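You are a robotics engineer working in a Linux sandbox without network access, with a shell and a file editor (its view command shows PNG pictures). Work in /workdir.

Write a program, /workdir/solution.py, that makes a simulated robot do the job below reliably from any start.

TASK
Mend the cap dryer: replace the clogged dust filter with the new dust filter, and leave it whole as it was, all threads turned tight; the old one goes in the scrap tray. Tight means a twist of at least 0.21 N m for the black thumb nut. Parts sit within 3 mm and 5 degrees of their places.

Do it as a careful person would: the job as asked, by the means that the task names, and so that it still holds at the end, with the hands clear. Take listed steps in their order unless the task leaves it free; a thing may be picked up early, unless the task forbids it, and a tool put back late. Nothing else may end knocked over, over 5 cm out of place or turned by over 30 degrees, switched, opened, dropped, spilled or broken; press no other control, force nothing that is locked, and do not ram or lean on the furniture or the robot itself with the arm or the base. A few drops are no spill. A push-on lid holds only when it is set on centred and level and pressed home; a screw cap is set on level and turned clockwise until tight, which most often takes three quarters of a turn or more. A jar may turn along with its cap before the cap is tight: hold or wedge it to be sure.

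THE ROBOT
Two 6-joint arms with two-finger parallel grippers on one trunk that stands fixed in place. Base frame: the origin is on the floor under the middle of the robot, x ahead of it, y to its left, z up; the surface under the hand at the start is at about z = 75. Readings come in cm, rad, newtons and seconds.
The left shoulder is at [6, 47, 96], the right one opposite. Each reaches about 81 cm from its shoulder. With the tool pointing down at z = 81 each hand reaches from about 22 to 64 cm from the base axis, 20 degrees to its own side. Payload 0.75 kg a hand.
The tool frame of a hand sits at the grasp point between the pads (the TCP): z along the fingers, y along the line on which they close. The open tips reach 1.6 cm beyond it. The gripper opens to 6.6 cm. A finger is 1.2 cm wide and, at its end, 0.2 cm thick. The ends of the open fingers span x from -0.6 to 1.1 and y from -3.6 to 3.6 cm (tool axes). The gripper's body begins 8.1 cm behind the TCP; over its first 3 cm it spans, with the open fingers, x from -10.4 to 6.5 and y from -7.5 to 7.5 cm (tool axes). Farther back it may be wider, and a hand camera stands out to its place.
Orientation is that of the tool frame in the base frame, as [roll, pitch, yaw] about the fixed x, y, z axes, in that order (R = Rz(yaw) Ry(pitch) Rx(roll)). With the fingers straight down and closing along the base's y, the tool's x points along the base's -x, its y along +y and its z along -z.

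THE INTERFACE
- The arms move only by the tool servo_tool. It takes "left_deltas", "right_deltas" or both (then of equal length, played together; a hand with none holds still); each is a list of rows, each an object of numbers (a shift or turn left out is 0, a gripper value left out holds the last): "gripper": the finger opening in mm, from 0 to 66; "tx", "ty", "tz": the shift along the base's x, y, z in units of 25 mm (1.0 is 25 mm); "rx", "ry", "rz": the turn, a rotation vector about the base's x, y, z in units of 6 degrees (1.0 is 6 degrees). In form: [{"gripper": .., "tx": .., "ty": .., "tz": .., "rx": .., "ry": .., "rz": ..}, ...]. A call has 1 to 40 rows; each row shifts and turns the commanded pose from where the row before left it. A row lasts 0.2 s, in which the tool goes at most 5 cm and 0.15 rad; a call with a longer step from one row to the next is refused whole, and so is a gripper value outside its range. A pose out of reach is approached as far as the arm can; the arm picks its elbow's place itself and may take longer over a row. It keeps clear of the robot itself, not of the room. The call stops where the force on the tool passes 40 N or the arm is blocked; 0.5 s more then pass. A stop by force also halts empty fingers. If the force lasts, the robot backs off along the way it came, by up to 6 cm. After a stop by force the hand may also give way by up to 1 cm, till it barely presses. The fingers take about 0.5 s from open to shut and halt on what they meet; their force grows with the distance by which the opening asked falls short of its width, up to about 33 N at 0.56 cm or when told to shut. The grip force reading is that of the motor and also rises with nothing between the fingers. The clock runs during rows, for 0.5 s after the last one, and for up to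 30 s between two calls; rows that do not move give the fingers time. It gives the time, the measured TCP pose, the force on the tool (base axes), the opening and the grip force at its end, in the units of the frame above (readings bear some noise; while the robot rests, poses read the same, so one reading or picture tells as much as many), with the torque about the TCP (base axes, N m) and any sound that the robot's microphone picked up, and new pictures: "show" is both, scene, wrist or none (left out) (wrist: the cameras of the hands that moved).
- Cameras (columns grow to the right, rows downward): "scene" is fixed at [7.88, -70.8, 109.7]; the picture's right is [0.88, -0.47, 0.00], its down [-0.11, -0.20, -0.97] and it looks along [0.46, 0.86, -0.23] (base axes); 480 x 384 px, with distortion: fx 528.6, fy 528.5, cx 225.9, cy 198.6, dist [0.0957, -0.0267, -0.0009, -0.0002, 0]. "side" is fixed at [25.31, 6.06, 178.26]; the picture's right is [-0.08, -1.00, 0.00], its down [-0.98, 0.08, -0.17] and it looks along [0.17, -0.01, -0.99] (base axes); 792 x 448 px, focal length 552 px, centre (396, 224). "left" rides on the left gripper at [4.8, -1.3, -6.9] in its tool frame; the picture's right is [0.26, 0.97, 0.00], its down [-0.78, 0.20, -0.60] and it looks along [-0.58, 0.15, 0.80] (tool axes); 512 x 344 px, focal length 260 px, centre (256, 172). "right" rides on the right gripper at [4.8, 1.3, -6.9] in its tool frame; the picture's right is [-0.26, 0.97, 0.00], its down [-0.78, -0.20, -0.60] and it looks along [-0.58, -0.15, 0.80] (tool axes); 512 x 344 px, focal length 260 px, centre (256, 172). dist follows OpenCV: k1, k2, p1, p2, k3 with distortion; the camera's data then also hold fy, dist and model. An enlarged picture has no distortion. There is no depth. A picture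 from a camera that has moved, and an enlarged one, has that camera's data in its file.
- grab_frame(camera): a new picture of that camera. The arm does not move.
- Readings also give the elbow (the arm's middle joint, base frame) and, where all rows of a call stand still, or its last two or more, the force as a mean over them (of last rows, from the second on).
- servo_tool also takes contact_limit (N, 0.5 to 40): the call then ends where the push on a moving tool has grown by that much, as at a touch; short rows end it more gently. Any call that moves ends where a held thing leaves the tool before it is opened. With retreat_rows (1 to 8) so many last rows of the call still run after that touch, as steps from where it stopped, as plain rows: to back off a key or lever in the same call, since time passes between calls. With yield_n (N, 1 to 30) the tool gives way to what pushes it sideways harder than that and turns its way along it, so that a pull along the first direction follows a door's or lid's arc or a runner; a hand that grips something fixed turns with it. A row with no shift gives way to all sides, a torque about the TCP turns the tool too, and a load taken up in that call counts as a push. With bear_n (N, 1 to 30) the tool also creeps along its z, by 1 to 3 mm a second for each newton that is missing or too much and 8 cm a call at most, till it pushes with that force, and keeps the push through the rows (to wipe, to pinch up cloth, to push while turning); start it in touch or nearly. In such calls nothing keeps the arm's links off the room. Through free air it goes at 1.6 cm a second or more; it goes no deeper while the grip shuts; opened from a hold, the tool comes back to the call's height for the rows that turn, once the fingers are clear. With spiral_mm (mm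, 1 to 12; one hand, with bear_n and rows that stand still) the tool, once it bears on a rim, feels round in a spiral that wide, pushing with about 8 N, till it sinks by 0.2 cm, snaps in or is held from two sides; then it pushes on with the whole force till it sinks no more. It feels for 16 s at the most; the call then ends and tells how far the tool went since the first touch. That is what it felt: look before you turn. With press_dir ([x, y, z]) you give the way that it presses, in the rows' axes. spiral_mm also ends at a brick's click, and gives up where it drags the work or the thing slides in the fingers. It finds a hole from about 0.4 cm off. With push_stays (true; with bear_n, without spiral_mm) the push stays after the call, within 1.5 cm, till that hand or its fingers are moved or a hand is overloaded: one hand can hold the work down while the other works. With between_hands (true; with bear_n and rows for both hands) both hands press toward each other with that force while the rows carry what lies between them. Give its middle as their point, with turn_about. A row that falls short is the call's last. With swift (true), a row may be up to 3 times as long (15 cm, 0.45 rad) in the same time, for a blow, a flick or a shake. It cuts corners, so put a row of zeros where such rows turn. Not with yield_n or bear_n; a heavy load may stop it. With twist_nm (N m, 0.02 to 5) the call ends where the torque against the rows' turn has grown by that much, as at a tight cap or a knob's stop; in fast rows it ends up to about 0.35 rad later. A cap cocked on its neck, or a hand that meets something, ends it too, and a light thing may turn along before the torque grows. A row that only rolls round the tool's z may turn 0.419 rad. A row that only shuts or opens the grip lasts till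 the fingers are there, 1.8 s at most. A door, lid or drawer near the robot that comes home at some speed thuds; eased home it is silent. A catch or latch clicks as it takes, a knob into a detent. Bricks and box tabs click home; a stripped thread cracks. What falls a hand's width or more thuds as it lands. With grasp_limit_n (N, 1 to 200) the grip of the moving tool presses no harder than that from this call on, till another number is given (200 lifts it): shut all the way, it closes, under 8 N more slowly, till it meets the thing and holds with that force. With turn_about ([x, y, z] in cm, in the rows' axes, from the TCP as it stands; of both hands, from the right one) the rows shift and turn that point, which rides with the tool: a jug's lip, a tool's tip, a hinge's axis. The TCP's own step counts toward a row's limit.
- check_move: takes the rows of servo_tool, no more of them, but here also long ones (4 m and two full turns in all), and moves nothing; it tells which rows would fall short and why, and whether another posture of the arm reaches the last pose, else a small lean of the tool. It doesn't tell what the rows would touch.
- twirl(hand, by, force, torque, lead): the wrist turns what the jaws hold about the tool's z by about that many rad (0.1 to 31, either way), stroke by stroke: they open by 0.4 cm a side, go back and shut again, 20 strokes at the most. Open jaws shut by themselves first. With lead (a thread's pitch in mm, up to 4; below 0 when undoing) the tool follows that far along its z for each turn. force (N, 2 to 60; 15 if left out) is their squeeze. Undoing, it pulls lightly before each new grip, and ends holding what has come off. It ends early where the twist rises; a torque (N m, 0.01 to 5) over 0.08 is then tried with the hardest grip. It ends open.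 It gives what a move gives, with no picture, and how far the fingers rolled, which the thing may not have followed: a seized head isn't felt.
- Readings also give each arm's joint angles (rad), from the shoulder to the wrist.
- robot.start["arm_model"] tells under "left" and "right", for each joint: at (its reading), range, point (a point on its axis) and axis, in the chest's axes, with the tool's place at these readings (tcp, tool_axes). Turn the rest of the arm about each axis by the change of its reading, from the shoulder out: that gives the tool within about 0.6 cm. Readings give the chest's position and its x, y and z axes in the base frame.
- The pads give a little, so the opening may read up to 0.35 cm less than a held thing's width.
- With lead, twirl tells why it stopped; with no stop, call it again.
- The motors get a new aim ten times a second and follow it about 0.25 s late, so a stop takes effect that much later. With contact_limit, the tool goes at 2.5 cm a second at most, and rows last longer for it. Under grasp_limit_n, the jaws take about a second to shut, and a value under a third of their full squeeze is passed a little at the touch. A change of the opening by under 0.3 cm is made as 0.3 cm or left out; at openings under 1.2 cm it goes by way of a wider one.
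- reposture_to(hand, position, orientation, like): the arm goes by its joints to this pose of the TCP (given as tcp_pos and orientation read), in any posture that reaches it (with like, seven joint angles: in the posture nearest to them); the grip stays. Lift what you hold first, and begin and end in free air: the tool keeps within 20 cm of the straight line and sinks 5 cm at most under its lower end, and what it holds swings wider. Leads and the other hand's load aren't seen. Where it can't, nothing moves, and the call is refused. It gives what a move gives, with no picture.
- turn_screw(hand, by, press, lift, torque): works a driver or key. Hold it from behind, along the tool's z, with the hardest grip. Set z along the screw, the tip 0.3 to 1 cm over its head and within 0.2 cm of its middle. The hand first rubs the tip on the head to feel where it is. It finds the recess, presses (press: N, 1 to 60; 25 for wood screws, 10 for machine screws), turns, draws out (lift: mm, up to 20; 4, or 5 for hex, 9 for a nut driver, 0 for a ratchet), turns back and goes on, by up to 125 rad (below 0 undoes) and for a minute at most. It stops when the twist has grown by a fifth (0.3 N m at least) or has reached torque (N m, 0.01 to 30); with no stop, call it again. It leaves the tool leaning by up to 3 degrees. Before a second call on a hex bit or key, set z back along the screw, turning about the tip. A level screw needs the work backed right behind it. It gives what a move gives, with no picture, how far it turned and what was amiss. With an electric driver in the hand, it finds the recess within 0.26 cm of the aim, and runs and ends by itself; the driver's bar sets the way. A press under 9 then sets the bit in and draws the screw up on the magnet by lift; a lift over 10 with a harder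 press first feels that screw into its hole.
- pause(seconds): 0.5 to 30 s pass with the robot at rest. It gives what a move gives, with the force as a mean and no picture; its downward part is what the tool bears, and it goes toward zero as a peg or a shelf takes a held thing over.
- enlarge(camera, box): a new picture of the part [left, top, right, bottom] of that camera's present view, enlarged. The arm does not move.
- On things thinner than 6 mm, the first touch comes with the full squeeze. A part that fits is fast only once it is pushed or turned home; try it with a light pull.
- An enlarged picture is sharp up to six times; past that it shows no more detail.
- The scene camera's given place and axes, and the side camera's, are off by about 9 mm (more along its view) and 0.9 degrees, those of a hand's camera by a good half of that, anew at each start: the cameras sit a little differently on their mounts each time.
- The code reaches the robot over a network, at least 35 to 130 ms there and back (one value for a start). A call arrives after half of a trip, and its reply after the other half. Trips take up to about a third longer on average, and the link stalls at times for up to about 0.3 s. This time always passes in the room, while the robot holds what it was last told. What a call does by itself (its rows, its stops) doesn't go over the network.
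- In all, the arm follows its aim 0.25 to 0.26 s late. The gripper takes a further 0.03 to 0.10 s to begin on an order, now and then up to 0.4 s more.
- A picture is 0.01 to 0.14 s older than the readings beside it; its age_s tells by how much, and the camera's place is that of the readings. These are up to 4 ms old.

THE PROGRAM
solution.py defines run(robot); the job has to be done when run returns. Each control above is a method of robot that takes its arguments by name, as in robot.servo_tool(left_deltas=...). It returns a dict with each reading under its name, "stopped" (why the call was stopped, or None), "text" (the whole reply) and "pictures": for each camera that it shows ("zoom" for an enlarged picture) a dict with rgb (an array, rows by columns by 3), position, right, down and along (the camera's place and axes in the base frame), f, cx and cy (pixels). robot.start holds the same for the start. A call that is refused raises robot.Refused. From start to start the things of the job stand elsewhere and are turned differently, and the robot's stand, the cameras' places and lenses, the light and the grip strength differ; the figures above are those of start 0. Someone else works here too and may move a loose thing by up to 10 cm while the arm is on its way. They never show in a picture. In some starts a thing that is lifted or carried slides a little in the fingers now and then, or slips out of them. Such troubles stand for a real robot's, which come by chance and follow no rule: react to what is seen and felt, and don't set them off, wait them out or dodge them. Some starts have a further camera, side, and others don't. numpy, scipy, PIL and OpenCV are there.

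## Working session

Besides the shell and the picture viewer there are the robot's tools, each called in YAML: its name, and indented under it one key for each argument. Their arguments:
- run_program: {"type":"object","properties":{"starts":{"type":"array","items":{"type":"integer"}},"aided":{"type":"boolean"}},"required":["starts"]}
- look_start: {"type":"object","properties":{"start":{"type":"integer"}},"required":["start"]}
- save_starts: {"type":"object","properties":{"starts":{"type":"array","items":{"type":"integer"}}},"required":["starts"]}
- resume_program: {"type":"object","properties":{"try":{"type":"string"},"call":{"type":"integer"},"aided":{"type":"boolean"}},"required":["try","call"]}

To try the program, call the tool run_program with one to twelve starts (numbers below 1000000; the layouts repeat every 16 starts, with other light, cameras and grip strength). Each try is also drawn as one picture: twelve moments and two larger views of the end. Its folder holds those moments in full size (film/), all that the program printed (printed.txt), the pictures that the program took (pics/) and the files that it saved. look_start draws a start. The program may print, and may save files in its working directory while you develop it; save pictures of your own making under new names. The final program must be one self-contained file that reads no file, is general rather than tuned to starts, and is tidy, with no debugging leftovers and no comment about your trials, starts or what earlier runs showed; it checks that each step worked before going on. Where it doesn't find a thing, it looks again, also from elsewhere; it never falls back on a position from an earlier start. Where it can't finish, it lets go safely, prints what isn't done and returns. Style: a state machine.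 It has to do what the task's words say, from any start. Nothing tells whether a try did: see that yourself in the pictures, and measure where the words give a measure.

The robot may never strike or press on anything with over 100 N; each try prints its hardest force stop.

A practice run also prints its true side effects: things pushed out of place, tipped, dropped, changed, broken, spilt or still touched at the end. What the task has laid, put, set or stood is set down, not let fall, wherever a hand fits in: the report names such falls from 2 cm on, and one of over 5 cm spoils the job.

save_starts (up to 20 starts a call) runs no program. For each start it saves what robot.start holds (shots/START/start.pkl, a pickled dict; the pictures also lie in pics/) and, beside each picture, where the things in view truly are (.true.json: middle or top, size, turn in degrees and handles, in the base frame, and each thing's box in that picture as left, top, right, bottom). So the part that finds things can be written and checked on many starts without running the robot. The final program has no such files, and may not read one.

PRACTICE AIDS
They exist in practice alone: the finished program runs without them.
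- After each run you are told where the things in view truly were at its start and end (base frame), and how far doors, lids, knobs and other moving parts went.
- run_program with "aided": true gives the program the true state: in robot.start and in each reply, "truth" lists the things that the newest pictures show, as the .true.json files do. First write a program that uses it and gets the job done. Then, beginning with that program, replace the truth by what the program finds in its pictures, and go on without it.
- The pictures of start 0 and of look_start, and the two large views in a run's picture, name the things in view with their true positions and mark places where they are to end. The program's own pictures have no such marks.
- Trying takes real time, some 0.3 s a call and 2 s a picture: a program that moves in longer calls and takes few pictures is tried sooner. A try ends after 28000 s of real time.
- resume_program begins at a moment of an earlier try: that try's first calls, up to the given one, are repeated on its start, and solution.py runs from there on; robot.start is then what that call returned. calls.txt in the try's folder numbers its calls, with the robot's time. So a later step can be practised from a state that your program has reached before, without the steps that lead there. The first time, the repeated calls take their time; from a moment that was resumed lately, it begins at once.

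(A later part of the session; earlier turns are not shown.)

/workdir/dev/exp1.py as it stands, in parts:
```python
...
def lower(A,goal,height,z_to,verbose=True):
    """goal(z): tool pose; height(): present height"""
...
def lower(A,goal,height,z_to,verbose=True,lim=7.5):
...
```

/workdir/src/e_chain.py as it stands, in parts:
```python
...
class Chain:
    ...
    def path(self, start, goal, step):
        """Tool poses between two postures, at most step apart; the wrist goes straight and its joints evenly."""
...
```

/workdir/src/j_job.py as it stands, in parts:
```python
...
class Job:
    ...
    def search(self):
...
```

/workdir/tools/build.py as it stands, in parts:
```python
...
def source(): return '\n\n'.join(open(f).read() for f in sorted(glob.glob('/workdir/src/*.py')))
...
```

```bash
cd /workdir && grep -n "insist\|under the cage\|goes straight on\|fit.merit < 6" src/*.py | cut -c1-150; cp src/*.py v/src_049/; ls -la src; cat src/a_math.py src/b_solids.py src/e_chain.py
```

```text
src/g_belief.py:70:        if not fit.holds(0.42, 14) or fit.merit < 6:
src/h_parts.py:141:        """Whether the part could lie at the pose T: over the dryer, on a free place of the board or under the cage."""
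src/i_plan.py:232:        for share in span(0.2, 1.0, 0.1):   # the hand goes straight on to the seat
src/j_job.py:101:    def sight_dryer(self, view, radius=0.0, turns=(0.0,), but=None, insist=False):
src/j_job.py:102:        """Gives how many edge samples of the dryer showed. With insist, it has to show unless it is mostly hidden."""
src/j_job.py:107:        if insist and not seen and len(view.outline(Placed(solids, self.bench.dryer), others)) > 1.3 * GOOD_VIEW:
src/j_job.py:417:            self.sight_dryer(self.inspect_hold(), insist=True)
src/j_job.py:428:        self.sight_dryer(self.inspect_hold(), insist=True)
total 132
drwxr-xr-x  2 agent agent  4096 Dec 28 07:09 .
drwxr-xr-x 11 agent agent  4096 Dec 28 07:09 ..
-rw-r--r--  1 agent agent  2805 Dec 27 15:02 a_math.py
-rw-r--r--  1 agent agent  8841 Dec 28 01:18 b_solids.py
-rw-r--r--  1 agent agent 12277 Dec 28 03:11 c_vision.py
-rw-r--r--  1 agent agent  3798 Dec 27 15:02 d_hand.py
-rw-r--r--  1 agent agent  3934 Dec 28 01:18 e_chain.py
-rw-r--r--  1 agent agent  9286 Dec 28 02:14 f_arm.py
-rw-r--r--  1 agent agent  3995 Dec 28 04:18 g_belief.py
-rw-r--r--  1 agent agent  8782 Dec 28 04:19 h_parts.py
-rw-r--r--  1 agent agent 18859 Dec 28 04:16 i_plan.py
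-rw-r--r--  1 agent agent 37427 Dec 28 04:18 j_job.py
"""Mend the cap dryer: strip it, scrap the clogged dust filter, fit the new one and build it up again.

Lengths are in cm and angles in rad. Everything is found by fitting models of the parts to the edges in the
hand cameras' pictures; the same pictures correct the arms' joint readings. The job runs as a state machine.
"""
import enum
import math

import cv2
import numpy as np
from numpy.linalg import inv
from scipy.spatial.transform import Rotation


class Trouble(Exception):
    """A step can't go on as it is."""


# ---------------------------------------------------------------- poses

UP = np.array([0.0, 0.0, 1.0])
STILL = np.zeros(6)


def shift(x=0.0, y=0.0, z=0.0):
    """The pose, or array of poses, that shifts by x, y and z."""
    offset = np.stack(np.broadcast_arrays(x, y, z), axis=-1)
    T = np.zeros(offset.shape[:-1] + (4, 4)) + np.eye(4)
    T[..., :3, 3] = offset
    return T


def spin(axis, angle):
    """The pose, or array of poses, that turns about the axis "x", "y" or "z"."""
    k = "xyz".index(axis)
    i, j = (k + 1) % 3, (k + 2) % 3
    T = np.zeros(np.shape(angle) + (4, 4)) + np.eye(4)
    T[..., i, i] = T[..., j, j] = np.cos(angle)
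    T[..., j, i], T[..., i, j] = np.sin(angle), -np.sin(angle)
    return T


def pose(position, rotation):
    T = shift(*position)
    T[:3, :3] = rotation
    return T


def upright(x, y, z, yaw=0.0):
    return shift(x, y, z) @ spin("z", yaw)


def apply(T, points):
    points = np.asarray(points, float)
    if points.ndim == 1:
        return T[..., :3, :3] @ points + T[..., :3, 3]
    return points @ np.swapaxes(T[..., :3, :3], -1, -2) + T[..., None, :3, 3]


def nudged(T, twist):
    """T shifted by twist[:3] and turned about its own origin by twist[3:], both in the outer axes."""
    return pose(T[:3, 3] + twist[:3], cv2.Rodrigues(np.array(twist[3:], float))[0] @ T[:3, :3])


def twist_between(A, B):
    return np.r_[B[:3, 3] - A[:3, 3], Rotation.from_matrix(B[:3, :3] @ A[:3, :3].T).as_rotvec()]


def yaw_of(T):
    return np.arctan2(T[..., 1, 0], T[..., 0, 0])


def tilt_of(T):
    return math.acos(min(1.0, max(-1.0, T[2, 2])))


def wrap(angle, period=2 * math.pi):
    return (angle + period / 2) % period - period / 2


def norm(v):
    return float(np.linalg.norm(v))


def unit(v):
    return v / np.maximum(np.linalg.norm(v, axis=-1, keepdims=True), 1e-9)


def skew(v):
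    return np.array([[0, -v[2], v[1]], [v[2], 0, -v[0]], [-v[1], v[0], 0]])


def around(count):
    return 2 * math.pi * np.arange(count) / count


def grid(*axes):
    return np.stack(np.meshgrid(*axes, indexing="ij"), axis=-1).reshape(-1, len(axes))


def span(low, high, step):
    return np.linspace(low, high, math.ceil((high - low) / step) + 1)


def spread_of(*sigmas):
    return np.diag(np.array(sigmas, float) ** 2)
# ---------------------------------------------------------------- solids: their outlines and their distances


def line_samples(a, b, outward, step):
    """Rows of point, tangent and outward direction along a straight edge."""
    a, b = np.asarray(a, float), np.asarray(b, float)
    n = max(1, int(norm(b - a) / step))
    points = a + ((np.arange(n) + 0.5) / n)[:, None] * (b - a)
    return np.hstack([points, np.tile(np.r_[unit(b - a), outward], (n, 1))])


def stack(rows):
    return np.vstack(rows) if rows else np.zeros((0, 9))


def carried(T, rows):
    return np.c_[apply(T, rows[:, :3]), rows[:, 3:6] @ T[:3, :3].T, rows[:, 6:] @ T[:3, :3].T]


def crosses_planes(normals, offsets, eye, points):
    """Whether the sight lines to the points pass through the convex region normals . x <= offsets."""
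    room = offsets - normals @ eye
    rate = (points - eye) @ normals.T
    rate = np.where(np.abs(rate) < 1e-9, 1e-9, rate)
    reach = room / rate
    enter = np.where(rate < 0, reach, 0.0).max(axis=1)
    leave = np.where(rate > 0, reach, 1.0).min(axis=1)
    return np.maximum(enter, 0.0) < np.minimum(leave, 1.0)


def corner_distance(*beyond):
    """The signed distance from a solid, given how far a point lies beyond each pair of its faces."""
    return np.sqrt(sum(np.maximum(b, 0) ** 2 for b in beyond)) + np.minimum(np.maximum.reduce(beyond), 0)


class Convex:
    """A convex region that only hides things."""

    def __init__(self, planes):
        planes = np.array(planes, float)
        self.normals, self.offsets = planes[:, :3], planes[:, 3]

    def hides(self, eye, points, grow):
        return crosses_planes(self.normals, self.offsets + grow, eye, points)


class Box:
    """An upright box with rounded edges; with top_only, just the edges of its top show."""

    def __init__(self, half_x, half_y, bottom, top, radius=0.0, x=0.0, y=0.0, top_only=False):
        self.middle = np.array([x, y, (bottom + top) / 2])
        self.half = np.array([half_x, half_y, (top - bottom) / 2])
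        self.radius, self.top_only = radius, top_only

    def outline(self, eye, step):
        eye, core, rows, axes = eye - self.middle, self.half - self.radius, [], np.eye(3)
        for k, i, j in ((0, 1, 2), (1, 0, 2), (2, 0, 1)):
            for si, sj in ((-1, -1), (-1, 1), (1, -1), (1, 1)):
                if self.top_only and (k == 2 or sj < 0):
                    continue
                corner = self.middle + si * core[i] * axes[i] + sj * core[j] * axes[j]
                for a in self.grazing_angles(si * eye[i] - core[i], sj * eye[j] - core[j]):
                    out = si * math.cos(a) * axes[i] + sj * math.sin(a) * axes[j]
                    at = corner + self.radius * out
                    rows.append(line_samples(at - core[k] * axes[k], at + core[k] * axes[k], out, step))
        return stack(rows)

    def grazing_angles(self, u, v):
        """Where round an edge the sight lines from (u, v) graze it."""
        if not self.radius:
            return [0.0] if v > 0 else [math.pi / 2] if u > 0 else []
        half = math.acos(min(1.0, self.radius / math.hypot(u, v)))
        return [a for a in (wrap(math.atan2(v, u) + s * half) for s in (-1, 1)) if 0 <= a <= math.pi / 2]

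    def hides(self, eye, points, grow):
        half = self.half - 0.3 * self.radius + grow
        return crosses_planes(np.vstack([np.eye(3), -np.eye(3)]), np.r_[half, half],
                              eye - self.middle, points - self.middle)

    def distance(self, points):
        return corner_distance(*(np.abs(points[..., k] - self.middle[k]) - self.half[k] for k in range(3)))

    def skin(self):
        points = grid(*(span(-h, h, step) for h, step in zip(self.half, (1.7, 1.7, 3.0))))
        return self.middle + points[(np.abs(points) > self.half - 1e-6).any(axis=1)]


class Ring:
    """A level circle that hides nothing; with near_only, just its near half shows."""

    def __init__(self, radius, z, x=0.0, near_only=False):
        self.radius, self.middle, self.near_only = radius, np.array([x, 0.0, z]), near_only

    def outline(self, eye, step):
        a = around(max(16, int(2 * math.pi * self.radius / step)))
        out = np.c_[np.cos(a), np.sin(a), 0 * a]
        rows = np.c_[self.middle + self.radius * out, np.cross(UP, out), out]
        return rows[out @ (eye - self.middle) >= self.radius] if self.near_only else rows

    def hides(self, eye, points, grow):
        return np.zeros(len(points), bool)


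class Ribs:
    """So many round rods about the z axis, each through the (radius, z) corners."""

    def __init__(self, count, corners, radius):
        corners = apply(spin("z", around(count)), [(r, 0.0, z) for r, z in corners])
        self.starts, self.ways = corners[:, :-1].reshape(-1, 3), np.diff(corners, axis=1).reshape(-1, 3)
        self.radius = radius

    def outline(self, eye, step):
        count = math.ceil(np.linalg.norm(self.ways, axis=1).mean() / (2 * step))
        points = np.vstack([self.starts + (k + 0.5) / count * self.ways for k in range(count)])
        along = np.tile(unit(self.ways), (count, 1))
        out = unit(np.cross(along, eye - points))
        return np.vstack([np.c_[points + side * self.radius * out, along, side * out] for side in (-1, 1)])

    def hides(self, eye, points, grow):
        depth, rays, starts = np.linalg.norm(points - eye, axis=1), unit(points - eye), self.starts - eye
        start_depth, way_depth = rays @ starts.T, rays @ self.ways.T
        a = (self.ways ** 2).sum(axis=1) - way_depth ** 2
        b = (starts * self.ways).sum(axis=1) - start_depth * way_depth
        share = np.clip(-b / np.maximum(a, 1e-9), 0, 1)
        apart = (starts ** 2).sum(axis=1) - start_depth ** 2 + share * (2 * b + share * a)
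        nearer = start_depth + share * way_depth < depth[:, None] + self.radius
        return ((apart < (self.radius + grow) ** 2) & nearer).any(axis=1)


class Cylinder:
    """An upright cylinder; drawn names its edges that show: t(op), s(ides), b(ottom)."""

    def __init__(self, radius, bottom, top, x=0.0, drawn="tsb"):
        self.radius, self.bottom, self.top, self.x, self.drawn = radius, bottom, top, x, drawn

    def outline(self, eye, step):
        rows = [Ring(self.radius, z, self.x, key == "b").outline(eye, step)
                for key, z in (("t", self.top), ("b", self.bottom)) if key in self.drawn]
        away = math.hypot(eye[0] - self.x, eye[1])
        if "s" in self.drawn and away > 1.1 * self.radius:
            for side in (-1, 1):
                a = math.atan2(eye[1], eye[0] - self.x) + side * math.acos(self.radius / away)
                out = np.array([math.cos(a), math.sin(a), 0.0])
                foot = self.radius * out + (self.x, 0, 0)
                rows.append(line_samples(foot + self.bottom * UP, foot + self.top * UP, out, step))
        return stack(rows)

    def hides(self, eye, points, grow):
        start, way = eye - (self.x, 0, 0), points - eye
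        a = np.maximum((way[:, :2] ** 2).sum(axis=1), 1e-9)
        b = way[:, :2] @ start[:2]
        gap = b * b - a * (start[:2] @ start[:2] - (self.radius + grow) ** 2)
        root = np.sqrt(np.maximum(gap, 0))
        rise = np.where(np.abs(way[:, 2]) < 1e-9, 1e-9, way[:, 2])
        s0, s1 = (self.bottom - grow - start[2]) / rise, (self.top + grow - start[2]) / rise
        enter = np.maximum.reduce([(-b - root) / a, np.minimum(s0, s1), np.zeros(len(a))])
        leave = np.minimum.reduce([(-b + root) / a, np.maximum(s0, s1), np.ones(len(a))])
        return (gap > 0) & (enter < leave)

    def distance(self, points):
        return corner_distance(np.hypot(points[..., 0] - self.x, points[..., 1]) - self.radius,
                               np.abs(points[..., 2] - (self.top + self.bottom) / 2) - (self.top - self.bottom) / 2)

    def skin(self):
        a, z = grid(around(max(8, int(4 * self.radius))), span(self.bottom, self.top, 4.0)).T
        return np.c_[self.x + self.radius * np.cos(a), self.radius * np.sin(a), z]


class Placed:
    """Solids at a pose, which together are a solid again."""

    def __init__(self, solids, T):
        self.solids, self.T, self.back = solids, T, inv(T)

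    def outline(self, eye, step):
        return carried(self.T, stack([solid.outline(apply(self.back, eye), step) for solid in self.solids]))

    def hides(self, eye, points, grow):
        return hidden(self.solids, apply(self.back, eye), apply(self.back, points), grow)

    def distance(self, points):
        points = apply(self.back, points)
        return np.minimum.reduce([solid.distance(points) for solid in self.solids])


def hidden(solids, eye, points, grow):
    """Which points lie behind any of the solids."""
    mask = np.zeros(len(points), bool)
    for solid in solids:
        mask |= solid.hides(eye, points, grow)
    return mask
# ---------------------------------------------------------------- arm kinematics

MOVING = [0, 1, 3, 4, 5, 6]   # the entries of a seven-angle reading that are joints


class Chain:
    """A turret, two links and a spherical wrist. Angles and poses may come in arrays."""

    def __init__(self, model, chest):
        at, points = np.array(model["at"], float)[MOVING], np.array(model["point"], float)[MOVING]
        self.limits = np.array(model["range"], float)[MOVING]
        self.sense = float(np.sign(model["axis"][0][2]))
        self.shoulder = points[1] + chest
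        upper = points[2] - points[1]
        self.upper, self.fore, self.hand = norm(upper), norm(points[4] - points[2]), norm(model["tcp"] - points[4])
        self.crook = math.atan2((spin("z", -self.sense * at[0])[:3, :3] @ upper)[0], upper[2]) - at[1]

    def frames(self, q):
        """The poses of the turret, the elbow, the wrist and the tool."""
        turn, lift, fold, roll, pitch, twist = np.moveaxis(q, -1, 0)
        turret = shift(*self.shoulder) @ spin("z", self.sense * turn)
        elbow = turret @ spin("y", lift + self.crook) @ shift(z=self.upper) @ spin("y", fold - self.crook)
        wrist = elbow @ shift(z=self.fore) @ spin("z", self.sense * roll) @ spin("y", pitch)
        return turret, elbow, wrist, wrist @ spin("z", self.sense * twist) @ shift(z=self.hand)

    def forward(self, q):
        return self.frames(q)[3]

    def jacobian(self, q):
        turret, elbow, wrist, tool = self.frames(q)
        axes = np.array([self.sense * UP, turret[:3, 1], turret[:3, 1],
                         self.sense * elbow[:3, 2], wrist[:3, 1], self.sense * wrist[:3, 2]])
        points = np.array([frame[:3, 3] for frame in (turret, turret, elbow, wrist, wrist, wrist)])
        return np.vstack([np.cross(axes, tool[:3, 3] - points).T, axes.T])

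    def wrist_of(self, T):
        return T[..., :3, 3] - self.hand * T[..., :3, 2]

    def solve(self, T):
        """The elbow-up joint angles for T; the arm is stretched towards a pose that is too far."""
        x, y, z = np.moveaxis(self.wrist_of(T) - self.shoulder, -1, 0)
        a, b, turn = self.upper, self.fore, np.arctan2(y, x)
        fold = np.arccos(np.clip((x * x + y * y + z * z - a * a - b * b) / (2 * a * b), -1, 1))
        lift = np.arctan2(np.hypot(x, y), z) - np.arctan2(b * np.sin(fold), a + b * np.cos(fold))
        R = spin("y", -lift - fold) @ spin("z", -turn) @ T
        return np.stack([self.sense * turn, lift - self.crook, fold + self.crook,
                         self.sense * np.arctan2(R[..., 1, 2], R[..., 0, 2]), np.arccos(np.clip(R[..., 2, 2], -1, 1)),
                         self.sense * np.arctan2(R[..., 2, 1], -R[..., 2, 0])], axis=-1)

    def strain(self, q):
        """How awkward a posture is: 0 for an easy one, infinite near a joint's end or a singularity."""
        room = np.minimum(q - self.limits[:, 0], self.limits[:, 1] - q)
        spare = np.stack([room[..., 1], room[..., 2], 2 * room[..., 4], room[..., 5] - 0.1,
                          q[..., 2] - self.crook - 0.1, q[..., 4] - 0.2, 1.5 - np.abs(q[..., 3])], axis=-1)
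        return np.where((spare > 0.1).all(axis=-1), (8 * np.maximum(0.55 - spare, 0) ** 2).sum(axis=-1), np.inf)

    def path(self, start, goal, step):
        """Tool poses between two postures, at most step apart; the wrist goes straight and its joints evenly."""
        A, B = self.forward(start), self.forward(goal)
        change = np.abs(goal - start)
        turn = change[3:].max() + change[0] if change[5] > 1.2 else 1.1 * norm(twist_between(A, B)[3:])
        count = max(1, math.ceil(max(norm(B[:3, 3] - A[:3, 3]) / step, turn / 0.11)))
        share = np.arange(count + 1)[:, None] / count
        poses = self.forward(start + share * (goal - start))
        poses[:, :3, 3] += self.wrist_of(A) + share * (self.wrist_of(B) - self.wrist_of(A)) - self.wrist_of(poses)
        return poses
```

```bash
cd /workdir && cat > tools/lint.py <<'E'
import ast,sys,re,collections,builtins
sys.path.insert(0,'/workdir/tools'); import build
s=build.source(); t=ast.parse(s)
print('lines',s.count('\n'),'long',[k+1 for k,l in enumerate(s.split('\n')) if len(l)>120])
loads=collections.Counter(); defs=[]
for n in ast.walk(t):
    if isinstance(n,ast.Name) and isinstance(n.ctx,ast.Load): loads[n.id]+=1
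    if isinstance(n,ast.Attribute) and isinstance(n.ctx,ast.Load): loads[n.attr]+=1
    if isinstance(n,(ast.FunctionDef,ast.ClassDef)): defs.append(n.name)
    if isinstance(n,ast.Name) and isinstance(n.ctx,ast.Store): defs.append(n.id)
    if isinstance(n,ast.Attribute) and isinstance(n.ctx,ast.Store): defs.append(n.attr)
states=[x.lower() for x in re.findall(r'[A-Z_]+',s[s.index('(SURVEY'):s.index('= range(24)')])]
print('unused',sorted({d for d in defs if not loads[d] and d not in states and not d.startswith('_')}))
for f in ast.walk(t):
    if isinstance(f,ast.FunctionDef):
        st={n.id for n in ast.walk(f) if isinstance(n,ast.Name) and isinstance(n.ctx,ast.Store)}|{a.arg for a in f.args.args}
        ld={n.id for n in ast.walk(f) if isinstance(n,ast.Name) and isinstance(n.ctx,ast.Load)}
        u=st-ld-{'_','self'}
        if u: print('local unused',f.name,u)
known=set(defs)|set(dir(builtins))|{a.arg for f in ast.walk(t) if isinstance(f,(ast.FunctionDef,ast.Lambda)) for a in f.args.args+[f.args.vararg,f.args.kwarg] if a}|{'enum','math','cv2','np','inv','Rotation','trouble'}
print('undefined',{n.id for n in ast.walk(t) if isinstance(n,ast.Name)}-known)
print([l.strip() for l in s.split('\n') if re.search(r'print\(|open\(|start \d|trial|debug',l)])
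E
python3 tools/lint.py; grep -n "#" src/*.py | grep -v "# -----" | cut -d'#' -f2- | cut -c1-130
```

```text
lines 2237 long []
unused []
local unused hides {'grow', 'eye'}
undefined set()
['print("Stopped, because %s. Not done: %s." % (self.last_trouble, "; ".join(left)))', 'print("The new dust filter is in, the dryer is whole with both nuts tight, and the old filter is in the tray.")']
 between the finger tips, in the tool frame
 where the pads bear
 the entries of a seven-angle reading that are joints
 how far each joint's command has to lead it before it moves, backwards and forwards
 of the first three joints, in N cm a rad
 of the joint offsets, over a long move
 edge samples of the dryer; a view with fewer is trusted less
 the offsets turn the hand by degrees, but move its tips by millimetres only
 the base and the hood look the same turned half round
 x and z of the front edge of the robot's own stand
 a part that tilts more leans on something
 at which to look for it when it may have been moved
 how far beside its seat it may seem to sit
 as it begins to press, the soft arm slides the part twice so far away from its shoulder
 the height above its foot of the hole or pin that finds the seat
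 whether it has had to make room
 where a part couldn't be set down
 the camera sees badly from low down
 the middle of what the fingers leave free of a picture
 of the pads above a nut's foot
 the cost of having to make room
 above this over the board, no loose part can be in the way
 of one stroke; it turns the eight-sided nut on by one side
 with the best of each lean
 it would be in the gripper's way
 it needs a spot only if it has to change hands
 where it is in the way, the other arm can move it on
 the hand goes straight on to the seat
 N m, as the task asks
 well above that, as the reading isn't exact
 how many troubles are put up with
 the looks for a lost part: how far from its last place in x and y, from what height, and within what radius
 how the strokes have moved the dryer from its home
 the cage has play in the hood and the hood on its studs, so the cage is aimed between the two middles
 till the part stands there
 its height tells too little: it is on its stud if it sinks or can't slide
 its pin has play in the hood
 in doubt the nut counts as looser
 a little upwards, as a dryer that is pressed down takes its board along
 it would slip out of so high a grip
```

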